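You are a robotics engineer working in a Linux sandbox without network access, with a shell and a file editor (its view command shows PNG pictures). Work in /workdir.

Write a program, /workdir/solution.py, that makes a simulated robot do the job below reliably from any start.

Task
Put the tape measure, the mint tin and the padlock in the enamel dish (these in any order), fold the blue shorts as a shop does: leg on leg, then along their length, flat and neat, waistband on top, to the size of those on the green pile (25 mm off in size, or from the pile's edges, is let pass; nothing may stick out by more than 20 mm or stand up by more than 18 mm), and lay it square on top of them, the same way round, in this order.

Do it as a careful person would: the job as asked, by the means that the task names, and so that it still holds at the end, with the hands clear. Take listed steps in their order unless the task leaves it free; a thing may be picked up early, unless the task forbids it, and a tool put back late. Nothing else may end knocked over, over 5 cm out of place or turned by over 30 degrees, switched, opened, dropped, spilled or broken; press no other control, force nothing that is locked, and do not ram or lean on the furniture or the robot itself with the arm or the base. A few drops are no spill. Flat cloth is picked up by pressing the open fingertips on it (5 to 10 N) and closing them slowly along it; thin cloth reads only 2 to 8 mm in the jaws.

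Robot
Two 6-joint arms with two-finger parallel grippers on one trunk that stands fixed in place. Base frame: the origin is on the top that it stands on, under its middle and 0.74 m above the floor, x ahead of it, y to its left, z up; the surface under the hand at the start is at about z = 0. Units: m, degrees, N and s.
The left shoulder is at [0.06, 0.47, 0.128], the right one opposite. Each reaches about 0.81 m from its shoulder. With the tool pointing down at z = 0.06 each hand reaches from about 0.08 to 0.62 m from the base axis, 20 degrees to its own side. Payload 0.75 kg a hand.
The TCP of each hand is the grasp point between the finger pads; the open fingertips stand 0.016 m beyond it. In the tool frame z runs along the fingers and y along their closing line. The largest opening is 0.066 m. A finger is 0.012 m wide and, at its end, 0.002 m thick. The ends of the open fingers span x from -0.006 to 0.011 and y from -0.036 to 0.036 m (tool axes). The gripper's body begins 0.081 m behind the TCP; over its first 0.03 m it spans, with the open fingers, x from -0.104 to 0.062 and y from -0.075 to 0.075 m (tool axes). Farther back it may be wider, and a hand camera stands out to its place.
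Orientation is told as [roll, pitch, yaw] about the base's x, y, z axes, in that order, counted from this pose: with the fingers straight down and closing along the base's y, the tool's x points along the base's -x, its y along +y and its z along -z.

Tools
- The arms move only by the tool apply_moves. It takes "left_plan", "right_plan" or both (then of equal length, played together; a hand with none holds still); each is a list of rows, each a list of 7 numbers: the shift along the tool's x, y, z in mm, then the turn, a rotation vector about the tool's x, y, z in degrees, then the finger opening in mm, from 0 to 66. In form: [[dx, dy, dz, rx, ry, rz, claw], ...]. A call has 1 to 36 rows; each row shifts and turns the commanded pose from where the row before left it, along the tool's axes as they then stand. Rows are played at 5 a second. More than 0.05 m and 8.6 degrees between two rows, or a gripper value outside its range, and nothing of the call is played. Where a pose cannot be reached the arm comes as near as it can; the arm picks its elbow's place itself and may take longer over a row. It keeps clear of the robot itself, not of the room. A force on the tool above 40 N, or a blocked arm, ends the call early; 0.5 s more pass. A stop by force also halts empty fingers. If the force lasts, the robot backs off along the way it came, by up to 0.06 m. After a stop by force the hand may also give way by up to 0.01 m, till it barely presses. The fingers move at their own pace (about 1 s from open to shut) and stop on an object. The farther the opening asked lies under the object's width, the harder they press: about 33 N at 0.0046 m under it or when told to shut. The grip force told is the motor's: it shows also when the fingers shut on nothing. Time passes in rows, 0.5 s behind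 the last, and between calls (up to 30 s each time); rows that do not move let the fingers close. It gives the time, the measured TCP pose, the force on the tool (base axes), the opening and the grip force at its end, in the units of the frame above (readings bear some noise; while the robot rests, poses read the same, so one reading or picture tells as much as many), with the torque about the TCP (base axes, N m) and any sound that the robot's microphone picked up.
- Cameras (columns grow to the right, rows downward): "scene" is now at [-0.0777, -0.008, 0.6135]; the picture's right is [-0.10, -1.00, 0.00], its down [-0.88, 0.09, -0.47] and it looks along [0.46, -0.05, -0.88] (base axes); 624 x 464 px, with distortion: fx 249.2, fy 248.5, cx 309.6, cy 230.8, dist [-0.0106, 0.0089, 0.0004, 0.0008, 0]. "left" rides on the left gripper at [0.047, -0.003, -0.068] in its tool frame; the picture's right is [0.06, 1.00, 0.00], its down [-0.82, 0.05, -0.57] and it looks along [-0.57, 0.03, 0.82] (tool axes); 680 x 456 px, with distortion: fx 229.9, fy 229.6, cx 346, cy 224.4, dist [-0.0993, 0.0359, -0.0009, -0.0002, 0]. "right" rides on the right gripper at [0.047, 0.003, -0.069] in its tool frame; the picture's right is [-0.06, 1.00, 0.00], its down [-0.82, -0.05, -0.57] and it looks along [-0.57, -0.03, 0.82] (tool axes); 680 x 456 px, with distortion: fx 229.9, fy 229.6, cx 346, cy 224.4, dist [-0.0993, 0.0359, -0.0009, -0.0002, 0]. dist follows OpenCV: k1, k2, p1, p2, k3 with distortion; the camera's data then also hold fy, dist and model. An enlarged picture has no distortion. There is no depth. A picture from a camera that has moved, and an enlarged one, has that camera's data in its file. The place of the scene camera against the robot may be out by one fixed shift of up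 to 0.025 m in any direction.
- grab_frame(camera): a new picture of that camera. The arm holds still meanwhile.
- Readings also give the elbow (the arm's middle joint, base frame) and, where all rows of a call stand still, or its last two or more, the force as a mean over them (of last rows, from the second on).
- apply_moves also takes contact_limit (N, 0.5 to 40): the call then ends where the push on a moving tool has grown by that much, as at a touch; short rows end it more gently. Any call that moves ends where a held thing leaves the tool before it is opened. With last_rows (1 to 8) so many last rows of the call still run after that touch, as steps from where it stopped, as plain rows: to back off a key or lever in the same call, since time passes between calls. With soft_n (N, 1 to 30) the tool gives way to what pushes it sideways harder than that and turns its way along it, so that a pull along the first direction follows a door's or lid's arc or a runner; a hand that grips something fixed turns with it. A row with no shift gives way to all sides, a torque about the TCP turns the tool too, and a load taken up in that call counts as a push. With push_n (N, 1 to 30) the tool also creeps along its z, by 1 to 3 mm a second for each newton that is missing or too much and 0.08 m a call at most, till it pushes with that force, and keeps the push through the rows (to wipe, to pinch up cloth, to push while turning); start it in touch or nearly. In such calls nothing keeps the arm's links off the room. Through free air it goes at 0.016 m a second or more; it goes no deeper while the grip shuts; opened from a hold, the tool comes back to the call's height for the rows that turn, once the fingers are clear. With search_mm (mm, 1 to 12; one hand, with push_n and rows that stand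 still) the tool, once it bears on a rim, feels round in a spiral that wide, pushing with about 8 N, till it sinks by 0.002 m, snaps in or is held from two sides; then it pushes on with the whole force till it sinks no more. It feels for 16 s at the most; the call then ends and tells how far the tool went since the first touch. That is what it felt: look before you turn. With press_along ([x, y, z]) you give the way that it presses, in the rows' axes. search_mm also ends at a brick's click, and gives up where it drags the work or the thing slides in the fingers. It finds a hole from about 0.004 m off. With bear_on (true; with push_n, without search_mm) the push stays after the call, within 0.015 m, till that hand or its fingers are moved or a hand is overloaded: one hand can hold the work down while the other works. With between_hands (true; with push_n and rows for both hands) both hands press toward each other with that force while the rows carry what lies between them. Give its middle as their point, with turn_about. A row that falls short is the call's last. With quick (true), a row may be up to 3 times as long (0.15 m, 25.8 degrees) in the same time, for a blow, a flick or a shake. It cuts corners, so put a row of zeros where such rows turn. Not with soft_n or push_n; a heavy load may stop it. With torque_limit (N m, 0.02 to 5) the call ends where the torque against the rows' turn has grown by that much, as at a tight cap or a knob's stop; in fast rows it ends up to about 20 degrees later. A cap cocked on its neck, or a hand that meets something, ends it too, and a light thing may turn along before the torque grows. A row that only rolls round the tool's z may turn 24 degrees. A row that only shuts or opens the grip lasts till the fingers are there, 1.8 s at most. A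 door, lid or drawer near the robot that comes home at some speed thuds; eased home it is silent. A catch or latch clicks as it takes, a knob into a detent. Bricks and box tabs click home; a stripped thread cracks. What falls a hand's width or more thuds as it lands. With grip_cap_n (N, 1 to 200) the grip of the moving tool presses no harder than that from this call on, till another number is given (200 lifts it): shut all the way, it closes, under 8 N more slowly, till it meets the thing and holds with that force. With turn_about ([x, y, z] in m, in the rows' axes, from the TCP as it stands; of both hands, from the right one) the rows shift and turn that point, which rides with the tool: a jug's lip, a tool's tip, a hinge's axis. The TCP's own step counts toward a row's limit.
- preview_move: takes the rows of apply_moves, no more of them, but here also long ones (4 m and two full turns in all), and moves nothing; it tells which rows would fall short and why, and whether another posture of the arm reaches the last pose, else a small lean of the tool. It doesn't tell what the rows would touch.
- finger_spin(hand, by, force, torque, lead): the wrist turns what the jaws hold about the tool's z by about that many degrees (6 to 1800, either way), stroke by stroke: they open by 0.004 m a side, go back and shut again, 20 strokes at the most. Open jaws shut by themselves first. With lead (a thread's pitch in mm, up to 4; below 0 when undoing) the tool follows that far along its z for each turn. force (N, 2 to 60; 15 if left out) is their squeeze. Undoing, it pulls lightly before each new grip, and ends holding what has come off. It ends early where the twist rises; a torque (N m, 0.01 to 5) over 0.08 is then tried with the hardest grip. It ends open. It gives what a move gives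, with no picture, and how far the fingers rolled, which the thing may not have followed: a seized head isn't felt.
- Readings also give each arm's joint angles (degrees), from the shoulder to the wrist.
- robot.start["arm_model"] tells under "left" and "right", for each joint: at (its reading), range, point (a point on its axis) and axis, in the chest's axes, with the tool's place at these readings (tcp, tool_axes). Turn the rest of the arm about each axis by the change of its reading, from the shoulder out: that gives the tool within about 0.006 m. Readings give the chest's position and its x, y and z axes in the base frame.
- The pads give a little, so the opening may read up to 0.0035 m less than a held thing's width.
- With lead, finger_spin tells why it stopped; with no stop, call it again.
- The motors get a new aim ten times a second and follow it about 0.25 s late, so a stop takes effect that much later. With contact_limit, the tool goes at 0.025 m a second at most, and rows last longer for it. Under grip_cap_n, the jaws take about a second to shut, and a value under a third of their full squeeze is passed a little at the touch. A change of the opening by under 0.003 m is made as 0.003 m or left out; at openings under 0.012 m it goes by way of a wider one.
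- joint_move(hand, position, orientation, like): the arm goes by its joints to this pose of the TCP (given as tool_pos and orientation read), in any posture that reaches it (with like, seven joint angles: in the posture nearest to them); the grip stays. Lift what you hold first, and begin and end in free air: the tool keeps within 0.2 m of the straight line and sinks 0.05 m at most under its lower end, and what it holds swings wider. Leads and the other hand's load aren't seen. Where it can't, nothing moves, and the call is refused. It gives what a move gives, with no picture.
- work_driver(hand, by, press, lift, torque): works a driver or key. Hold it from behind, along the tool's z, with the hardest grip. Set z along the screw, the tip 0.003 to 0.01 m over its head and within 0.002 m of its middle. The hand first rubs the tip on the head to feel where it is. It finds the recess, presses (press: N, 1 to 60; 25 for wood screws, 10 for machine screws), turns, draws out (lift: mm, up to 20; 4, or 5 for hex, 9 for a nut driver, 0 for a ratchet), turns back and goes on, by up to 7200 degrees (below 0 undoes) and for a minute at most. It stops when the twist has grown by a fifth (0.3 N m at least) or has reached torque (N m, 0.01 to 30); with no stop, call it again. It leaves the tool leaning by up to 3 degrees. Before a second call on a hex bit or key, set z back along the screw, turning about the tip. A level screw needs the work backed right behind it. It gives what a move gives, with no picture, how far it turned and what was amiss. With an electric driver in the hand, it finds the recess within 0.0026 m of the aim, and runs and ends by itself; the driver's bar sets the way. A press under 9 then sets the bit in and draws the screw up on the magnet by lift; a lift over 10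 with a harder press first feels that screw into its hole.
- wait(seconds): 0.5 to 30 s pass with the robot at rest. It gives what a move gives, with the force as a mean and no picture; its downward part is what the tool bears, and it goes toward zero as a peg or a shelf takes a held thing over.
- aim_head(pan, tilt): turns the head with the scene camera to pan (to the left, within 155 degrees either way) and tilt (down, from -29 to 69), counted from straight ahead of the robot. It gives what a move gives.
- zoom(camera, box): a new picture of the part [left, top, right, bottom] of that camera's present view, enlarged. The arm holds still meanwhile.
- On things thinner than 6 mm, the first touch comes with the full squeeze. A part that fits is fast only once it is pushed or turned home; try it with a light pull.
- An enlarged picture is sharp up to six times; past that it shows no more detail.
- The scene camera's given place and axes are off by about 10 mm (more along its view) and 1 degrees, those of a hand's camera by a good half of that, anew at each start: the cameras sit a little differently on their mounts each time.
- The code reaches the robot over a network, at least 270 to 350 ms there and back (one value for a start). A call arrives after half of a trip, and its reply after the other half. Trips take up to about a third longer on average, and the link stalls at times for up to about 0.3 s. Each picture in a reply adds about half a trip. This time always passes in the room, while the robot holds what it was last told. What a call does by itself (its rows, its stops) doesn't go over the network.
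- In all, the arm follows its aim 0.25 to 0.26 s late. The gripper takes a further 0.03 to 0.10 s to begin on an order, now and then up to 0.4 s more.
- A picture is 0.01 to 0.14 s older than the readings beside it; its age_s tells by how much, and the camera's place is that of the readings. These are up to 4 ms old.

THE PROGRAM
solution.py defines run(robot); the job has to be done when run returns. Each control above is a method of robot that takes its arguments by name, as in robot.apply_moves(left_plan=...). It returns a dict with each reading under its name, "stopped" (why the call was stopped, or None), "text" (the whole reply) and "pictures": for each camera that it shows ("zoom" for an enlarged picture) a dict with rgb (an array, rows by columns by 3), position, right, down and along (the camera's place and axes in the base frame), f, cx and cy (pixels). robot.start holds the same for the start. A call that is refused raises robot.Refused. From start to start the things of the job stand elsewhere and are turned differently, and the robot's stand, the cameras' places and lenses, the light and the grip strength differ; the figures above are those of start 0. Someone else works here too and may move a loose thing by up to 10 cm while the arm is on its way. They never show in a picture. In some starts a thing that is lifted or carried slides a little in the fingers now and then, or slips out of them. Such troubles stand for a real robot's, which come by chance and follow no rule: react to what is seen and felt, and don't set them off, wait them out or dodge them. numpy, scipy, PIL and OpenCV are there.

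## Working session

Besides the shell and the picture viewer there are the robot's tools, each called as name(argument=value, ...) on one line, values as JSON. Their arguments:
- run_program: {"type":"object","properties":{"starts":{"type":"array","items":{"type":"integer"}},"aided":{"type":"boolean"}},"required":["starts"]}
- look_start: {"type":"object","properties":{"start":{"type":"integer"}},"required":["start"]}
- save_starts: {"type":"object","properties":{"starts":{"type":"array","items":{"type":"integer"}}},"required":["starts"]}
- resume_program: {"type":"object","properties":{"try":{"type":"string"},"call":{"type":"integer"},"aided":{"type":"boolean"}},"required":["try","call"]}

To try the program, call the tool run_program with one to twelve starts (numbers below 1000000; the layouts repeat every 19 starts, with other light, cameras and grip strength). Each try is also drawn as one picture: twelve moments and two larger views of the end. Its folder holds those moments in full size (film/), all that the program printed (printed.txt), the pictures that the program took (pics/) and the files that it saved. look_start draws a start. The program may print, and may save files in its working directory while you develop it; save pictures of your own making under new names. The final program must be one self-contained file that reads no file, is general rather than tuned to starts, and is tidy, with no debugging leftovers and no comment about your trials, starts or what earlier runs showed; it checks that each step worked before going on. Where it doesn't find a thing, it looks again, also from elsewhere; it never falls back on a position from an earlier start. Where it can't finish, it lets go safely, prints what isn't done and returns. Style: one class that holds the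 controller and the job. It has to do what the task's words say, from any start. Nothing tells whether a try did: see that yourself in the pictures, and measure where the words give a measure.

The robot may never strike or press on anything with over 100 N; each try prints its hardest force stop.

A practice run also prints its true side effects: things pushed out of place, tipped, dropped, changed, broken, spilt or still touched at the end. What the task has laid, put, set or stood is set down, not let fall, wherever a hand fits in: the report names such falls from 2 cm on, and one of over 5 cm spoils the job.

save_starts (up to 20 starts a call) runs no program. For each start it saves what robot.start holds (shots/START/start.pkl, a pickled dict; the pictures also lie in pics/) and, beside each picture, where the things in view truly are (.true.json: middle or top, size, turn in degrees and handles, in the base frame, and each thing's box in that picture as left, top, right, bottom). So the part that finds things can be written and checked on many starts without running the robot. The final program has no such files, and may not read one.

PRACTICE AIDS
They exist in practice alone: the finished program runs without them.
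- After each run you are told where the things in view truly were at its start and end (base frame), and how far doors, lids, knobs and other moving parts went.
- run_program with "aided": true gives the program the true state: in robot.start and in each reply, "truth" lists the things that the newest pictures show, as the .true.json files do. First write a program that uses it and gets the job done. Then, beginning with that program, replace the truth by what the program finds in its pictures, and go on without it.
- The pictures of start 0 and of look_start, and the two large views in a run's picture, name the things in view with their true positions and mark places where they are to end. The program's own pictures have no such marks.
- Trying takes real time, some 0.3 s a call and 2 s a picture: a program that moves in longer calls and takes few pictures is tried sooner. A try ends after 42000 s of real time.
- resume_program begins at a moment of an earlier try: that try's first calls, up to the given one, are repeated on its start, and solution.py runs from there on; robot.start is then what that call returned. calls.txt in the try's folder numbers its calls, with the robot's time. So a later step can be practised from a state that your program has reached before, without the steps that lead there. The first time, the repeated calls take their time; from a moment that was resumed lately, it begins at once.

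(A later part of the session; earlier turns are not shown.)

View /workdir/v/a.png

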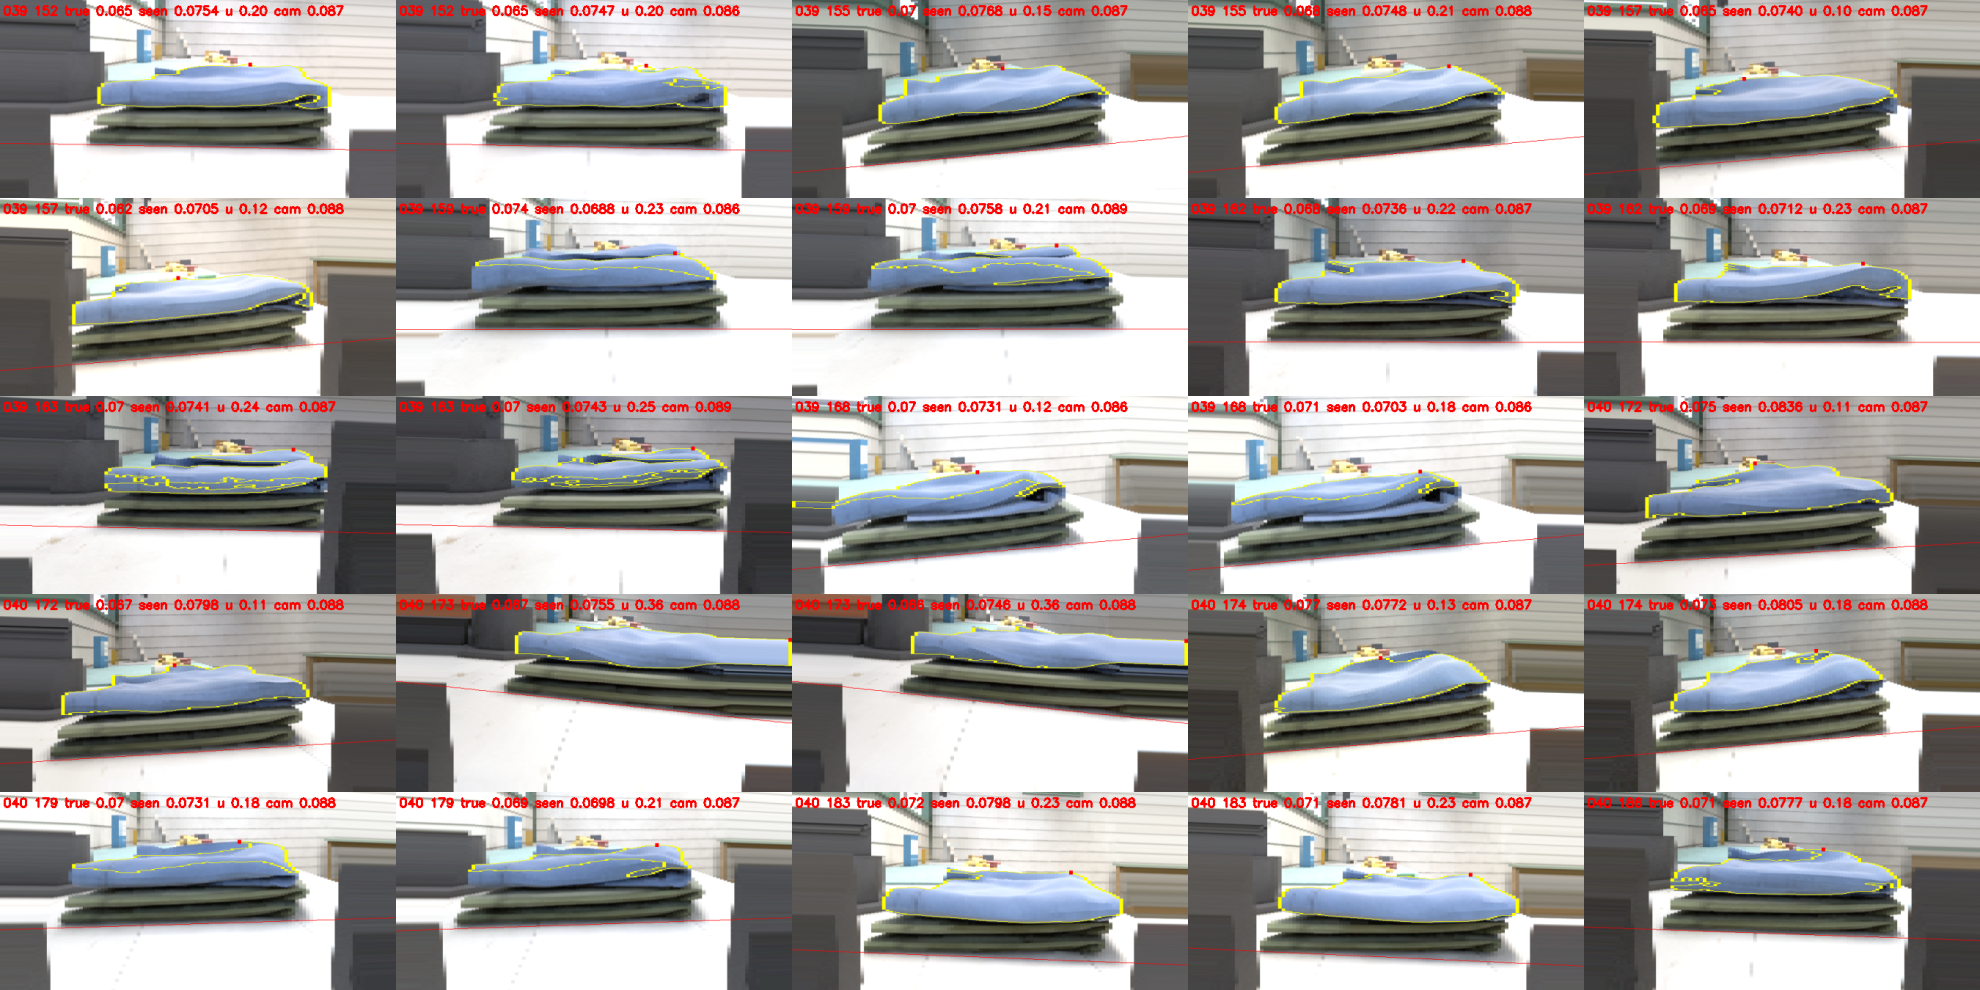

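```bash
cd /workdir; wc -l src/*.py; cat src/10_head.py src/20_ctrl.py
```

```text
  238 src/10_head.py
  230 src/20_ctrl.py
  165 src/30_things.py
  685 src/40_cloth.py
    3 src/90_run.py
 1321 total
"""Put three small things in the dish, then spread, fold and stack the blue shorts."""
from collections import namedtuple
from itertools import product

import cv2
import numpy as np
from scipy import ndimage
from scipy.optimize import least_squares
from scipy.spatial import cKDTree
from scipy.spatial.transform import Rotation as Rot

HANDS = ("left", "right")
SIDE = {"left": 1, "right": -1}
OTHER = {"left": "right", "right": "left"}
SHOULDER = {h: np.array([0.06, 0.47 * SIDE[h], 0.128]) for h in HANDS}
UPPER_ARM, FOREARM, WRIST, FARTHEST = 0.3058, 0.300, 0.200, 0.783
FINGERS_DOWN = np.diag([-1.0, 1.0, -1.0])
TIP = 0.016
UP = np.array([0.0, 0.0, 1.0])
ROW_S = 0.2
# The part of the table that the camera's own post hides.
POST = [(0.06, 0.05, 0), (0.06, -0.05, 0), (-0.14, -0.10, 0), (-0.14, 0.10, 0)]
REST_POSTURE = {"left": [-49, -20, 0, 110, 0, 92, -80], "right": [-11, -19, 0, 97, 0, 103, -42]}

# Colour, size (across the grip, along it, height) and corner radius.
DISH_SIZE, DISH_FLOOR = (0.160, 0.125, 0.025), 0.004
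LOOKS = {
    "padlock": ("yellow", (0.036, 0.032, 0.016), 0.003),
    "mint tin": ("mint", (0.036, 0.058, 0.018), 0.005),
    "tape measure": ("yellow", (0.046, 0.046, 0.020), 0.012),
    "dish": ("red", DISH_SIZE, 0.025),
}
# Places in the dish: along it, across it, and the direction of the grip.
SLOTS = {"padlock": (-0.016, -0.027, 90), "mint tin": (0.041, 0.0, 0), "tape measure": (-0.030, 0.024, 0)}

# Outlines of the shorts, counted from the middle of the waist: along the legs, and to the left.
LENGTH = 0.48
SIDE_SEAM = np.array([(0, 0.187), (0.045, 0.187), (0.085, 0.212), (0.16, 0.244), (0.22, 0.263),
                      (0.278, 0.278), (0.36, 0.293), (LENGTH, 0.308)])
INSEAM = np.array([(LENGTH, 0.05), (0.29, 0)])
LEG_ON_LEG = np.vstack([SIDE_SEAM, INSEAM, (0, 0)])
FLAT = np.vstack([LEG_ON_LEG[:-1], LEG_ON_LEG[-3::-1] * (1, -1)])
FOLDED_LENGTH = 0.278
FOLDED = np.array([(0, 0), (0, 0.193), (0.045, 0.193), (0.083, 0.212), (0.088, 0.315), (0.22, 0.298),
                   (FOLDED_LENGTH, 0.280), (FOLDED_LENGTH, 0)])
# Where the top layer's side seam is smoothed on the folded shorts.
HIP = [(0.115, 0.226), (0.19, 0.253), (0.035, 0.187)]
PILE_TOP = 0.032
EDGE_STEP = 0.004
# Where the side seam is held for the first fold, and how far apart that is.
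BELOW_WAIST, ABOVE_HEM, SEAM_SPAN = 0.026, 0.045, 0.422
# Where the second fold lies, counted from the waist.
FOLD_AT = 0.256
# How far beside an edge the outer finger comes down, and how little the inner one moves while they close.
MARGIN, INNER_TRAVEL = 0.015, 0.006
# The pile's middle, and how far from there its weight rests.
PILE_MIDDLE, PILE_SPREAD = np.array([0.133, 0.149]), 0.122
# The stretches of its right and left side that can be pushed, each with the bearing square to it.
PILE_SIDES = [((0.055, 0), (0.211, 0), 90), ((0.230, 0.297), (0.125, 0.310), -97)]
# Places of the pile: clear of the spread shorts, and within reach of both hands.
PILE_ASIDE, PILE_AT_HAND = (np.array([0.245, 0.430]), 0), (np.array([0.186, 0.198]), -10)
# The way of the second fold onto the pile, hems first: short of its end, and above the pile.
LANDING = [[(0.256, 0.29)], [(0.256, 0.22), (0.186, 0.15)], [(0.078, 0.09), (0.015, 0.045)]]
# How far each hand leans inward meanwhile, so that the pinched edge does not curl up.
FOLD_LEAN = {"left": 55, "right": 20}
# Where the hands end when they lay the shorts out.
NEAR, WAIST_AT, SPREAD_LANE, FOLDING_LANE = 0.135, 0.122, 0.04, 0.09
# The way that the waist faces when the shorts are laid across the table.
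ACROSS = -105
# The pull that stretches them, how fast each newton of it parts the hands, and the widest hold.
TENSION, CREEP, WIDEST = 7, 0.0056, 0.56

# So many two-handed rounds are tried before the shorts are shaken out by one hand.
PATIENCE = 6

# What the jaws read at the least on one layer of cloth, on a hem, on both legs and on the waistband's end.
ONE_LAYER, HEM, BOTH_LEGS, WAISTBAND = 0.0003, 0.0012, 0.0028, 0.0032

# Where to pinch, the hand's turn, its opening, the side of the fingers on which the cloth lies (0 for both),
# and how much cloth it has to catch.
Grip = namedtuple("Grip", "point yaw opening side least", defaults=[54, 0, ONE_LAYER])
# Where to push the pile, the bearing square to its side there, how far off that bearing, and how far.
Push = namedtuple("Push", "spot square skew length")


class Unfinished(Exception):
    """A step of the job cannot be completed."""


class Setback(Exception):
    """A move with the cloth went wrong, and it has to be looked at again."""


def unit(v):
    v = np.asarray(v, float)
    return v / max(np.linalg.norm(v), 1e-12)


def heading(degrees):
    return np.array([np.cos(np.radians(degrees)), np.sin(np.radians(degrees))])


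def bearing(v):
    return np.degrees(np.arctan2(v[1], v[0]))


def wrap(degrees, period=360):
    return (degrees + period / 2) % period - period / 2


def turned(points, degrees):
    c, s = heading(degrees)
    return np.asarray(points, float) @ np.array([[c, s], [-s, c]])


def at(xy, z):
    return np.array([xy[0], xy[1], z], float)


def tool_axes(yaw, lean=0.0, toward=0.0):
    """Fingers down and turned by yaw, then leaned so that they point toward a bearing."""
    axis = at(heading(toward - 90), 0)
    turn = Rot.from_rotvec(np.radians(lean) * axis) * Rot.from_euler("z", yaw, degrees=True)
    return turn.as_matrix() @ FINGERS_DOWN


def project(pic, points):
    local = (np.reshape(points, (-1, 3)) - pic["position"]) @ pic["axes"].T
    flat = local[:, :2] / np.maximum(local[:, 2:], 1e-3)
    r2 = np.minimum((flat ** 2).sum(1, keepdims=True), 9)
    return flat * (1 + pic["dist"][0] * r2 + pic["dist"][1] * r2 ** 2) * pic["focal"] + pic["centre"]


def on_plane(pic, pixels, z=0.0):
    """Where the rays through these pixels meet the level z."""
    bent = flat = (np.reshape(pixels, (-1, 2)) - pic["centre"]) / pic["focal"]
    for _ in range(6):
        r2 = (flat ** 2).sum(1, keepdims=True)
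        flat = bent / (1 + pic["dist"][0] * r2 + pic["dist"][1] * r2 ** 2)
    rays = np.c_[flat, np.ones(len(flat))] @ pic["axes"]
    return (pic["position"] + rays * ((z - pic["position"][2]) / rays[:, 2])[:, None])[:, :2]


def colour_mask(rgb, colour):
    """Pixels of a colour, in a picture that is balanced so that the table is white."""
    r, g, b = np.moveaxis(rgb + 0.02, -1, 0)
    rules = {
        "blue": lambda: (b > 1.33 * r) & (b > 1.12 * g),
        "red": lambda: (r > 1.7 * g) & (g < 1.45 * b),
        "yellow": lambda: (r > 1.9 * b) & (g > 1.5 * b) & (r > g),
        "mint": lambda: (g > 1.35 * r) & (g > 0.97 * b) & (b > r),
        "olive": lambda: (g > 1.15 * b) & (g > 0.96 * r) & (r > 1.05 * b),
    }
    return cv2.morphologyEx(rules[colour]().astype(np.uint8), cv2.MORPH_OPEN, np.ones((3, 3)))


def outlines(mask):
    """Outer contours of a mask, the largest first."""
    found = cv2.findContours(mask, cv2.RETR_EXTERNAL, cv2.CHAIN_APPROX_NONE)[0]
    return [c[:, 0] for c in sorted(found, key=cv2.contourArea, reverse=True) if len(c) > 12]


def area(points):
    return cv2.contourArea(np.float32(points))


def centroid(outline):
    moments = cv2.moments(np.float32(outline) * 1000)
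    return np.array([moments["m10"], moments["m01"]]) / max(moments["m00"], 1) / 1000


def depth_in(outline, point):
    """How far a point lies inside an outline; negative outside it."""
    return cv2.pointPolygonTest(np.float32(outline), (float(point[0]), float(point[1])), True)


def distance(a, b):
    return np.linalg.norm(np.subtract(a, b), axis=-1)


def placed(points, place):
    """Points of a thing's own frame in the base frame; place is its origin and turn."""
    return place[0] + turned(points, place[1])


def within(points, place):
    return turned(np.subtract(points, place[0]), -place[1])


def resampled(outline):
    """An outline as evenly spaced points, counterclockwise."""
    closed = np.vstack([outline, outline[:1]])
    run = np.r_[0, np.cumsum(distance(closed[1:], closed[:-1]))]
    points = np.array([np.interp(np.arange(0, run[-1], EDGE_STEP), run, c) for c in closed.T]).T
    return points if cv2.contourArea(np.float32(points), True) > 0 else points[::-1]


def inward(edge, span):
    """For each point of an edge, the direction into the shape."""
    chord = np.roll(edge, -span, 0) - np.roll(edge, span, 0)
    return turned(chord / np.maximum(distance(chord, 0), 1e-9)[:, None], 90)


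def fit_shape(edge, shape):
    """The place of a shape that suits an edge best, and the widest gaps that remain."""
    model = resampled(shape)
    model_tree, edge_tree = cKDTree(model), cKDTree(edge)
    fits = []
    for yaw in (-30, 0, 30):
        place = centroid(edge) - turned(centroid(model), yaw), yaw
        for _ in range(16):
            (out, nearest), (back, seen) = model_tree.query(within(edge, place)), edge_tree.query(placed(model, place))
            gaps, own, real = np.r_[out, back], np.r_[model[nearest], model], np.r_[edge, edge[seen]]
            weight = 1 / (0.005 + gaps)
            own_mean, real_mean = weight @ own / weight.sum(), weight @ real / weight.sum()
            m = (own - own_mean).T * weight @ (real - real_mean)
            yaw = bearing((m[0, 0] + m[1, 1], m[0, 1] - m[1, 0]))
            place = real_mean - turned(own_mean, yaw), yaw
        fits.append((gaps.mean(), place, np.percentile(gaps, 97)))
    return min(fits, key=lambda fit: fit[0])[1:]


def pushed(place, push, part=1):
    """The place of the pile after a part of a push, which takes it along an arc."""
    length, way = part * push.length, push.square + push.skew
    turn = np.degrees(length * (push.spot - PILE_MIDDLE) @ heading(way - 90) / PILE_SPREAD ** 2)
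    middle = PILE_MIDDLE + length * np.sinc(turn / 360) * heading(way + turn / 2)
    return placed(middle - turned(PILE_MIDDLE, turn), place), place[1] + turn


def centred(place):
    """A place of the pile as the x and y of its middle, and its turn."""
    return np.r_[placed(PILE_MIDDLE, place), place[1]]


def mismatch(place, goal, tolerance):
    """How far apart two places of the pile are, in tolerances of x, y and turn."""
    return np.linalg.norm((centred(place) - centred(goal)) / tolerance)

class Job:
    """The controller of both arms and the job that it does."""

    def __init__(self, robot):
        self.robot = robot
        self.reading = robot.start
        self.aim = {h: self.pose(h) for h in HANDS}
        self.claw = {h: 1000 * self.width(h) for h in HANDS}
        self.camera_error = np.zeros(6)
        self.overview = None
        self.far_edge = None
        self.dish = None
        self.filling = {}
        self.pile = None
        self.home = None
        self.last_hold = None
        self.laid = []
        self.patience = PATIENCE
        self.setbacks = 0
        self.front_mark = 0.013
        self.chance = np.random.default_rng(0)

    # ---- Arms ----

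    def pose(self, hand):
        turn = Rot.from_euler("xyz", self.reading[hand + "_orientation"], degrees=True)
        return np.array(self.reading[hand + "_tool_pos"]), turn.as_matrix() @ FINGERS_DOWN

    def width(self, hand):
        return self.reading[hand + "_grip_width"]

    @staticmethod
    def outward(hand, point):
        return bearing(np.asarray(point)[:2] - SHOULDER[hand][:2])

    def natural(self, hand, point, lean=0.0):
        out = self.outward(hand, point)
        return tool_axes(out, lean, out)

    @staticmethod
    def joints(hand, point, axes):
        """Joint angles in radians, counted from the arm stretched straight up."""
        wrist = point - WRIST * axes[:, 2] - SHOULDER[hand]
        span = np.clip(np.linalg.norm(wrist), 0.05, UPPER_ARM + FOREARM - 1e-6)
        elbow = np.pi - np.arccos((UPPER_ARM ** 2 + FOREARM ** 2 - span ** 2) / (2 * UPPER_ARM * FOREARM))
        lift = np.arctan2(np.hypot(*wrist[:2]), wrist[2]) - np.arcsin(FOREARM * np.sin(elbow) / span)
        swing = np.arctan2(wrist[1], wrist[0])
        m = Rot.from_euler("ZY", [swing, lift + elbow]).as_matrix().T @ axes
        return np.array([swing, lift, elbow, np.arctan2(m[1, 2], m[0, 2]),
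                         np.arccos(np.clip(m[2, 2], -1, 1)), np.arctan2(m[2, 1], -m[2, 0])])

    @staticmethod
    def slack(hand, point, axes):
        """How much farther the arm could stretch in this pose."""
        return UPPER_ARM + FOREARM - 0.010 - np.linalg.norm(point - WRIST * axes[:, 2] - SHOULDER[hand])

    @staticmethod
    def pitched(yaw, pitch, roll=0.0):
        return tool_axes(yaw, pitch, yaw) @ Rot.from_euler("x", roll, degrees=True).as_matrix()

    def lean_to_reach(self, hand, point, yaw, most_pitch):
        """The least pitch about the closing line, and roll across it, that reach a point."""
        leans = sorted(((pitch, roll) for pitch in range(-most_pitch, most_pitch + 1, 4) for roll in range(-20, 21, 2)),
                       key=lambda lean: abs(lean[0]) + 6 * abs(lean[1]))
        return next((lean for lean in leans if self.slack(hand, point, self.pitched(yaw, *lean)) > 0), None)

    def play(self, paths, **options):
        """Send paths of (point, axes, claw) as rows; False if the robot stopped them."""
        for first in range(0, len(next(iter(paths.values()))), 36):
            plans = {}
            for hand, path in paths.items():
                plans[hand + "_plan"] = rows = []
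                for point, axes, claw in path[first:first + 36]:
                    last, last_axes = self.aim[hand]
                    turn = Rot.from_matrix(last_axes.T @ axes).as_rotvec(degrees=True)
                    row = [*(1000 * (point - last) @ last_axes), *turn, np.clip(claw, 0, 66)]
                    rows.append([float(v) for v in row])
                    self.aim[hand], self.claw[hand] = (point, axes), claw
            self.reading = self.robot.apply_moves(**plans, **options)
            if self.reading["stopped"] or "out of reach" in self.reading["text"]:
                for hand in paths:
                    self.aim[hand] = self.pose(hand)
                return False
        return True

    def move(self, *legs, **options):
        """Go through legs of {hand: (point, axes, claw)}, where None keeps a value.

        A leg may also give its "speed" and its least number of "rows".
        """
        hands = [h for h in HANDS if any(h in leg for leg in legs)]
        state = {h: (*self.aim[h], self.claw[h]) for h in hands}
        paths = {h: [] for h in hands}
        for leg in legs:
            goal = {h: [old if new is None else np.asarray(new, float)
                        for old, new in zip(state[h], leg.get(h, [None] * 3))] for h in hands}
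            turn = {h: Rot.from_matrix(goal[h][1] @ state[h][1].T).as_rotvec() for h in hands}
            rows = leg.get("rows", 1)
            for h in hands:
                rows = max(rows, np.linalg.norm(goal[h][0] - state[h][0]) / (leg.get("speed", 0.2) * ROW_S),
                           np.degrees(np.linalg.norm(turn[h])) / 7)
            for t in np.linspace(0, 1, int(np.ceil(rows)) + 1)[1:]:
                for h in hands:
                    point, axes, claw = state[h]
                    point, axes = point + t * (goal[h][0] - point), Rot.from_rotvec(t * turn[h]).as_matrix() @ axes
                    point = point + min(self.slack(h, point, axes), 0) * unit(point - WRIST * axes[:, 2] - SHOULDER[h])
                    paths[h].append((point, axes, claw + t * (goal[h][2] - claw)))
            state = goal
        return self.play(paths, **options)

    def step(self, hand, point=None, axes=None, claw=None, **leg):
        return self.move({hand: (point, axes, claw), **leg})

    def rest_pose(self, hand):
        point = np.array([0.22, 0.66, 0.24] if hand == "left" else [0.30, -0.52, 0.30])
        return point, tool_axes(-30 * SIDE[hand])

    def leaving(self, hands):
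        """The legs in which the hands let go of any cloth and rise."""
        loosen = {h: (None, None, 36) for h in hands if self.claw[h] == 0}
        rise = {h: (at(self.aim[h][0], max(self.aim[h][0][2], 0.13)), None, None) for h in hands}
        return [loosen, rise] if loosen else [rise]

    def park(self, *hands):
        """Raise the hands and take them out of the scene camera's view of the table."""
        self.move(*self.leaving(hands))
        for hand in hands:
            point, axes = self.rest_pose(hand)
            turn = Rot.from_matrix(axes @ FINGERS_DOWN).as_euler("xyz", degrees=True)
            try:
                self.reading = self.robot.joint_move(hand=hand, position=point.tolist(), orientation=turn.tolist(),
                                                     like=REST_POSTURE[hand])
                self.aim[hand] = self.pose(hand) if self.reading["stopped"] else (point, axes)
            except self.robot.Refused:
                self.step(hand, point, axes)

    # ---- Cameras ----

    def picture(self, raw, scene=True):
        """A picture with its camera model, corrected by the calibration."""
        error = self.camera_error if scene else np.zeros(6)
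        axes = np.array([raw["right"], raw["down"], raw["along"]], float)
        return {"raw": raw, "position": raw["position"] + error[:3],
                "axes": Rot.from_rotvec(error[3:]).apply(axes),
                "focal": np.array([raw["f"], raw.get("fy", raw["f"])]),
                "centre": np.array([raw["cx"], raw["cy"]]), "dist": raw.get("dist", np.zeros(5))}

    def balanced(self, pic):
        """Add the picture's colours, scaled so that the table in it is white."""
        rgb = cv2.GaussianBlur(pic["raw"]["rgb"].astype(np.float32), (0, 0), 0.8)
        sample = rgb[::3, ::3].reshape(-1, 3)
        least = sample.min(1)
        pale = (least > 0.7 * np.percentile(least, 97)) & (sample.max(1) < 250)
        pic["rgb"] = rgb / np.maximum(np.median(sample[pale] if pale.any() else sample, axis=0), 1)
        return pic

    def frame(self, camera):
        raw = self.robot.grab_frame(camera=camera)["pictures"][camera]
        return self.balanced(self.picture(raw, camera == "scene"))

    def look(self, centre, half_x, half_y):
        """An enlarged scene picture of the level rectangle around a point."""
        corners = [np.add(centre, (a * half_x, b * half_y, 0)) for a in (-1, 1) for b in (-1, 1)]
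        pixels = project(self.overview, corners)
        size = np.array(self.overview["raw"]["rgb"].shape[1::-1])
        low = np.clip(pixels.min(0), 0, size - 40)
        high = np.clip(pixels.max(0), low + 40, size)
        reply = self.robot.zoom(camera="scene", box=[int(v) for v in (*low, *high)])
        return self.balanced(self.picture(reply["pictures"]["zoom"]))

    def sight_fingertip(self, hand):
        """The picture, place and pixel of the shut fingers' outermost corner, if it shows clearly."""
        point, axes = self.pose(hand)
        pic = self.look(point, 0.10, 0.11)
        bright = pic["rgb"].max(2)
        dark = (bright < 1.5 * np.percentile(bright, 12)).astype(np.uint8)
        shapes = outlines(cv2.morphologyEx(dark, cv2.MORPH_OPEN, np.ones((3, 3))))
        if not shapes:
            return None
        corners = np.array([point + axes @ (x, y, TIP) for x in (-0.006, 0.006) for y in (-0.002, 0.002)])
        pixels = project(pic, corners)
        along = unit(pixels.mean(0) - project(pic, point)[0])
        scale = pic["focal"][0] / np.linalg.norm(point - pic["position"])
        edge = shapes[0][np.linalg.norm(shapes[0] - pixels.mean(0), axis=1) < 0.06 * scale]
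        if not len(edge):
            return None
        reach = edge @ along
        pixel = edge[reach > reach.max() - 0.0007 * scale].mean(0)
        ring = pixel + 0.010 * scale * np.array([heading(a) for a in range(0, 360, 6)])
        around = ndimage.map_coordinates(bright, ring.T[::-1], order=1, mode="nearest")
        if not 0.08 < np.mean(around < 1.8 * np.percentile(bright, 12)) < 0.36:
            return None
        return pic["raw"], corners[np.argmax(pixels @ along)], pixel

    def calibrate(self):
        """Find where the scene camera truly is, from the fingertips at known places."""
        self.reading = self.robot.aim_head(pan=5, tilt=52)
        self.overview = self.frame("scene")
        spots = [(0.45, 0.16, 0.125, 0), (0.50, 0.42, 0.09, 0), (0.33, 0.36, 0.11, 0), (0.12, 0.17, 0.125, 38),
                 (0.40, 0.25, 0.15, 0), (0.42, 0.48, 0.12, 0), (0.14, 0.24, 0.14, 30)]
        sightings = []

        def misses(error):
            self.camera_error = error
            seen = [on_plane(self.picture(raw), pixel, p[2])[0] - p[:2] for raw, p, pixel in sightings]
            return np.r_[np.ravel(seen) / 0.003, error / 0.015]

        for count, (x, y, z, lean) in enumerate(spots, 1):
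            places = {h: np.array([x, y * SIDE[h], z]) for h in HANDS}
            self.move({h: (p, self.natural(h, p, lean), 0) for h, p in places.items()})
            sightings += filter(None, [self.sight_fingertip(h) for h in HANDS])
            if count >= 4:
                fit = least_squares(misses, np.zeros(6), loss="soft_l1")
                agreeing = np.sum(np.linalg.norm(misses(fit.x)[:-6].reshape(-1, 2), axis=1) < 2.5)
                if agreeing >= 7:
                    break
        if agreeing < 4:
            raise Unfinished("the scene camera could not be calibrated")
        self.park(*HANDS)
        self.overview = self.frame("scene")
        self.far_edge = self.find_far_edge()

    def find_far_edge(self):
        xs, ys = np.arange(0.45, 0.85, 0.002), np.arange(-0.45, 0.6, 0.02)
        pixels = project(self.overview, [(x, y, 0) for x in xs for y in ys])
        pale = ndimage.map_coordinates(self.overview["rgb"].min(2), pixels.T[::-1], order=1, mode="nearest")
        profile = np.percentile(pale.reshape(len(xs), -1), 70, axis=1)
        return xs[np.argmin(np.gradient(ndimage.gaussian_filter1d(profile, 2)))]
```

```bash
cd /workdir; cat src/30_things.py src/90_run.py; cat build.sh
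```

```text
    # ---- The small things ----

    @staticmethod
    def fit_box(pic, outline, size, radius, floor=0.0):
        """Middle, turn and misfit of the lying rounded box whose silhouette has this outline."""
        angles = np.arange(0, 360, 7.5)
        ways = heading(angles).T
        reach = np.minimum(*[(on_plane(pic, outline, floor + z) @ ways.T).max(0)
                             for z in (0.002, size[2] - 0.001)])
        fits = []
        for yaw in range(0, 180, 2):
            model = np.abs(heading(angles - yaw)).T @ (np.array(size[:2]) / 2 - radius) + radius
            middle = 2 * (reach - model) @ ways / len(ways)
            rest = reach - model - ways @ middle
            fits.append((np.hypot(rest.std(), 0.5 * rest.mean()), yaw, middle))
        misfit, yaw, middle = min(fits, key=lambda fit: fit[0])
        return middle, yaw, misfit

    @staticmethod
    def shackle_turn(pic, middle, yaw):
        """The padlock's turn, such that its shackle points a quarter turn further on."""
        patch = [(a, b) for a in np.linspace(-0.012, 0.012, 13) for b in np.linspace(0.026, 0.042, 9)]
        colour = pic["rgb"].max(2) - pic["rgb"].min(2)
        detail = ndimage.gaussian_gradient_magnitude(pic["rgb"][..., 1], 1.0)
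        detail[ndimage.maximum_filter(colour, 7) > 0.25] = 0

        def steel(turn):
            pixels = project(pic, [at(p, 0.008) for p in middle + turned(patch, turn)])
            return np.median(ndimage.map_coordinates(detail, pixels.T[::-1], order=1))

        return max((yaw + quarter for quarter in range(0, 360, 90)), key=steel)

    @staticmethod
    def inset(points, dish):
        """How far inside the dish's rim these points lie."""
        return (np.array(DISH_SIZE[:2]) / 2 - np.abs(turned(points - dish[0], -dish[1]))).min(-1)

    def boxes(self, pic, name, dish):
        """Matches for a thing outside the dish, the best first."""
        colour, size, radius = LOOKS[name]
        mask = colour_mask(pic["rgb"], colour)
        fits = []
        for outline in outlines(mask)[:30]:
            middle, yaw, misfit = self.fit_box(pic, outline, size, radius)
            inside = cv2.fillPoly(np.zeros_like(mask), [cv2.convexHull(outline)], 1) > 0
            labelled = mask[inside].mean() < 0.84
            if (0 < middle[0] < self.far_edge and abs(middle[1]) < 0.6 and misfit < 0.2 * size[0]
                    and (colour != "yellow" or labelled == (name == "tape measure"))
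                    and (dish is None or self.inset(middle, dish) < 0.014)):
                fits.append((middle, yaw, misfit / size[0]))
        return sorted(fits, key=lambda fit: fit[2])

    def locate(self, name, dish=None):
        """Search the table for a thing and measure its middle and turn in a close picture."""
        for attempt, (side, tolerance) in enumerate([(-0.28, 0.06), (-0.28, 0.2), (0.2, 0.2)]):
            if attempt == 1:
                self.step("right", (0.20, -0.58, 0.36))
            for rough, _, _ in self.boxes(self.look((0.38, side, 0), 0.30, 0.32), name, dish)[:2]:
                pic = self.look(at(rough, 0), 0.12, 0.12)
                for middle, yaw, misfit in self.boxes(pic, name, dish)[:1]:
                    if misfit < tolerance:
                        return middle, self.shackle_turn(pic, middle, yaw) if name == "padlock" else yaw
        for point in [(0.50, -0.35, 0.18), (0.50, -0.15, 0.18), (0.32, -0.18, 0.18), (0.34, -0.47, 0.18)]:
            self.step("right", point, self.natural("right", point, 5))
            pic = self.frame("right")
            for middle, yaw, _ in self.boxes(pic, name, dish)[:1]:
                return middle, self.shackle_turn(pic, middle, yaw) if name == "padlock" else yaw
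        raise Unfinished(f"the {name} was not found")

    def inspect_dish(self, last_yaw):
        """The dish's middle and turn, and the area that each colour covers in it."""
        middle, yaw = self.locate("dish")
        dish = middle, last_yaw + wrap(yaw - last_yaw, 180)
        pic = self.look(at(middle, 0), 0.12, 0.12)
        covered = {}
        for colour in ("yellow", "mint"):
            shapes = [on_plane(pic, outline, 0.015) for outline in outlines(colour_mask(pic["rgb"], colour))]
            covered[colour] = sum(area(s) for s in shapes if self.inset(s.mean(0), dish) > 0.014)
        return dish, covered

    def still_below(self, name, middle):
        """Whether the right hand's camera sees the thing where it was measured."""
        pic = self.frame("right")
        colour, size, radius = LOOKS[name]
        places = [self.fit_box(pic, outline, size, radius)[0]
                  for outline in outlines(colour_mask(pic["rgb"], colour))[:3]]
        return any(np.linalg.norm(place - middle) < 0.025 for place in places)

    def centre_over(self, hand, point):
        """Take out the sideways error that the joints' friction leaves; gives the shift."""
        shift = at(point - self.pose(hand)[0], 0)
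        self.step(hand, self.aim[hand][0] + shift)
        return at(self.aim[hand][0] - point, 0)

    def plan_grip(self, name, middle, yaw, dish, slot, slot_yaw):
        """The tool's axes for taking a thing and for setting it down."""
        out, slot_out = self.outward("right", middle), self.outward("right", slot)
        choices = []
        for extra in range(0, 360, 90 if name == "tape measure" else 180):
            take = out + wrap(yaw + 90 + extra - out)
            lean = self.lean_to_reach("right", at(middle, 0.055), take, 20)
            if lean is None:
                continue
            fingers = middle + np.outer([-0.036, 0.036], heading(take + 90))
            cost = 1e4 * max(0, 0.012 + self.inset(fingers, dish).max()) + 10 * abs(lean[1])
            for flip in [extra] if name == "padlock" else [0, 180]:
                put = slot_out + wrap(slot_yaw + 90 + flip - slot_out)
                choices.append((cost + max(abs(take - out), abs(put - slot_out)), take, put, *lean))
        if not choices:
            raise Unfinished(f"the {name} is out of reach")
        return min(choices)[1:]

    def carry_to_dish(self, name, middle, yaw, dish):
        """One try at moving a thing to its place in the dish."""
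        hand = "right"
        along, across, slot_yaw = SLOTS[name]
        slot = dish[0] + turned((along, across), dish[1])
        take, put, pitch, roll = self.plan_grip(name, middle, yaw, dish, slot, dish[1] + slot_yaw)
        opening = min(66, 1000 * LOOKS[name][1][0] + 22)
        grip = TIP + 0.003 + opening / 2000 * abs(np.sin(np.radians(roll)))
        high = grip + 0.040
        out = self.outward(hand, middle)
        nearer = -heading(out) * np.clip(0.05 - self.slack(hand, at(middle, 0.055), self.pitched(take, pitch, roll)), 0, 1)
        self.move({hand: (at(middle + 1.5 * nearer, 0.14), self.pitched((out + take) / 2, 0), opening)},
                  {hand: (at(middle + 0.5 * nearer, 0.10), self.pitched(take, pitch, roll), None)},
                  {hand: (at(middle, 0.055), None, None)})
        shift = self.centre_over(hand, at(middle, 0))
        if not self.still_below(name, middle):
            return
        if not self.step(hand, at(middle, grip) + shift, speed=0.06) or self.pose(hand)[0][2] > grip + 0.011:
            return
        self.step(hand, claw=0, rows=4)
        if self.width(hand) < 0.012:
            self.step(hand, claw=opening)
            return
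        carried = self.move({hand: (at(middle + 0.1 * nearer, high + 0.012), None, None), "speed": 0.1},
                            {hand: (at((middle + slot) / 2, high + 0.004), self.pitched((take + put) / 2, pitch), None)},
                            {hand: (at(slot, high), self.pitched(put, pitch), None), "speed": 0.12})
        if carried:
            shift = self.centre_over(hand, at(slot, 0))
            if self.width(hand) > 0.012:
                self.step(hand, at(slot, grip + DISH_FLOOR - 0.001) + shift, speed=0.06)
        self.step(hand, claw=1000 * self.width(hand) + 8, rows=2)

    def fill_dish(self):
        """Move each thing, again if need be, until it shows in the dish."""
        dish, covered = self.inspect_dish(0)
        for name in SLOTS:
            colour, size, _ = LOOKS[name]
            enough = covered[colour] + 0.6 * size[0] * size[1]
            for _ in range(6):
                self.carry_to_dish(name, *self.locate(name, dish), dish)
                self.park("right")
                dish, covered = self.inspect_dish(dish[1])
                if covered[colour] > enough:
                    break
            else:
                raise Unfinished(f"the {name} could not be put in the dish")
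        self.dish, self.filling = dish, covered

    def check_dish(self):
        covered = self.inspect_dish(self.dish[1])[1]
        if any(covered[colour] < 0.75 * full for colour, full in self.filling.items()):
            raise Unfinished("one of the things has left the dish")


def run(robot):
    Job(robot).run()
cd /workdir; cat src/*.py > job.py; python3 -c "import job"
```

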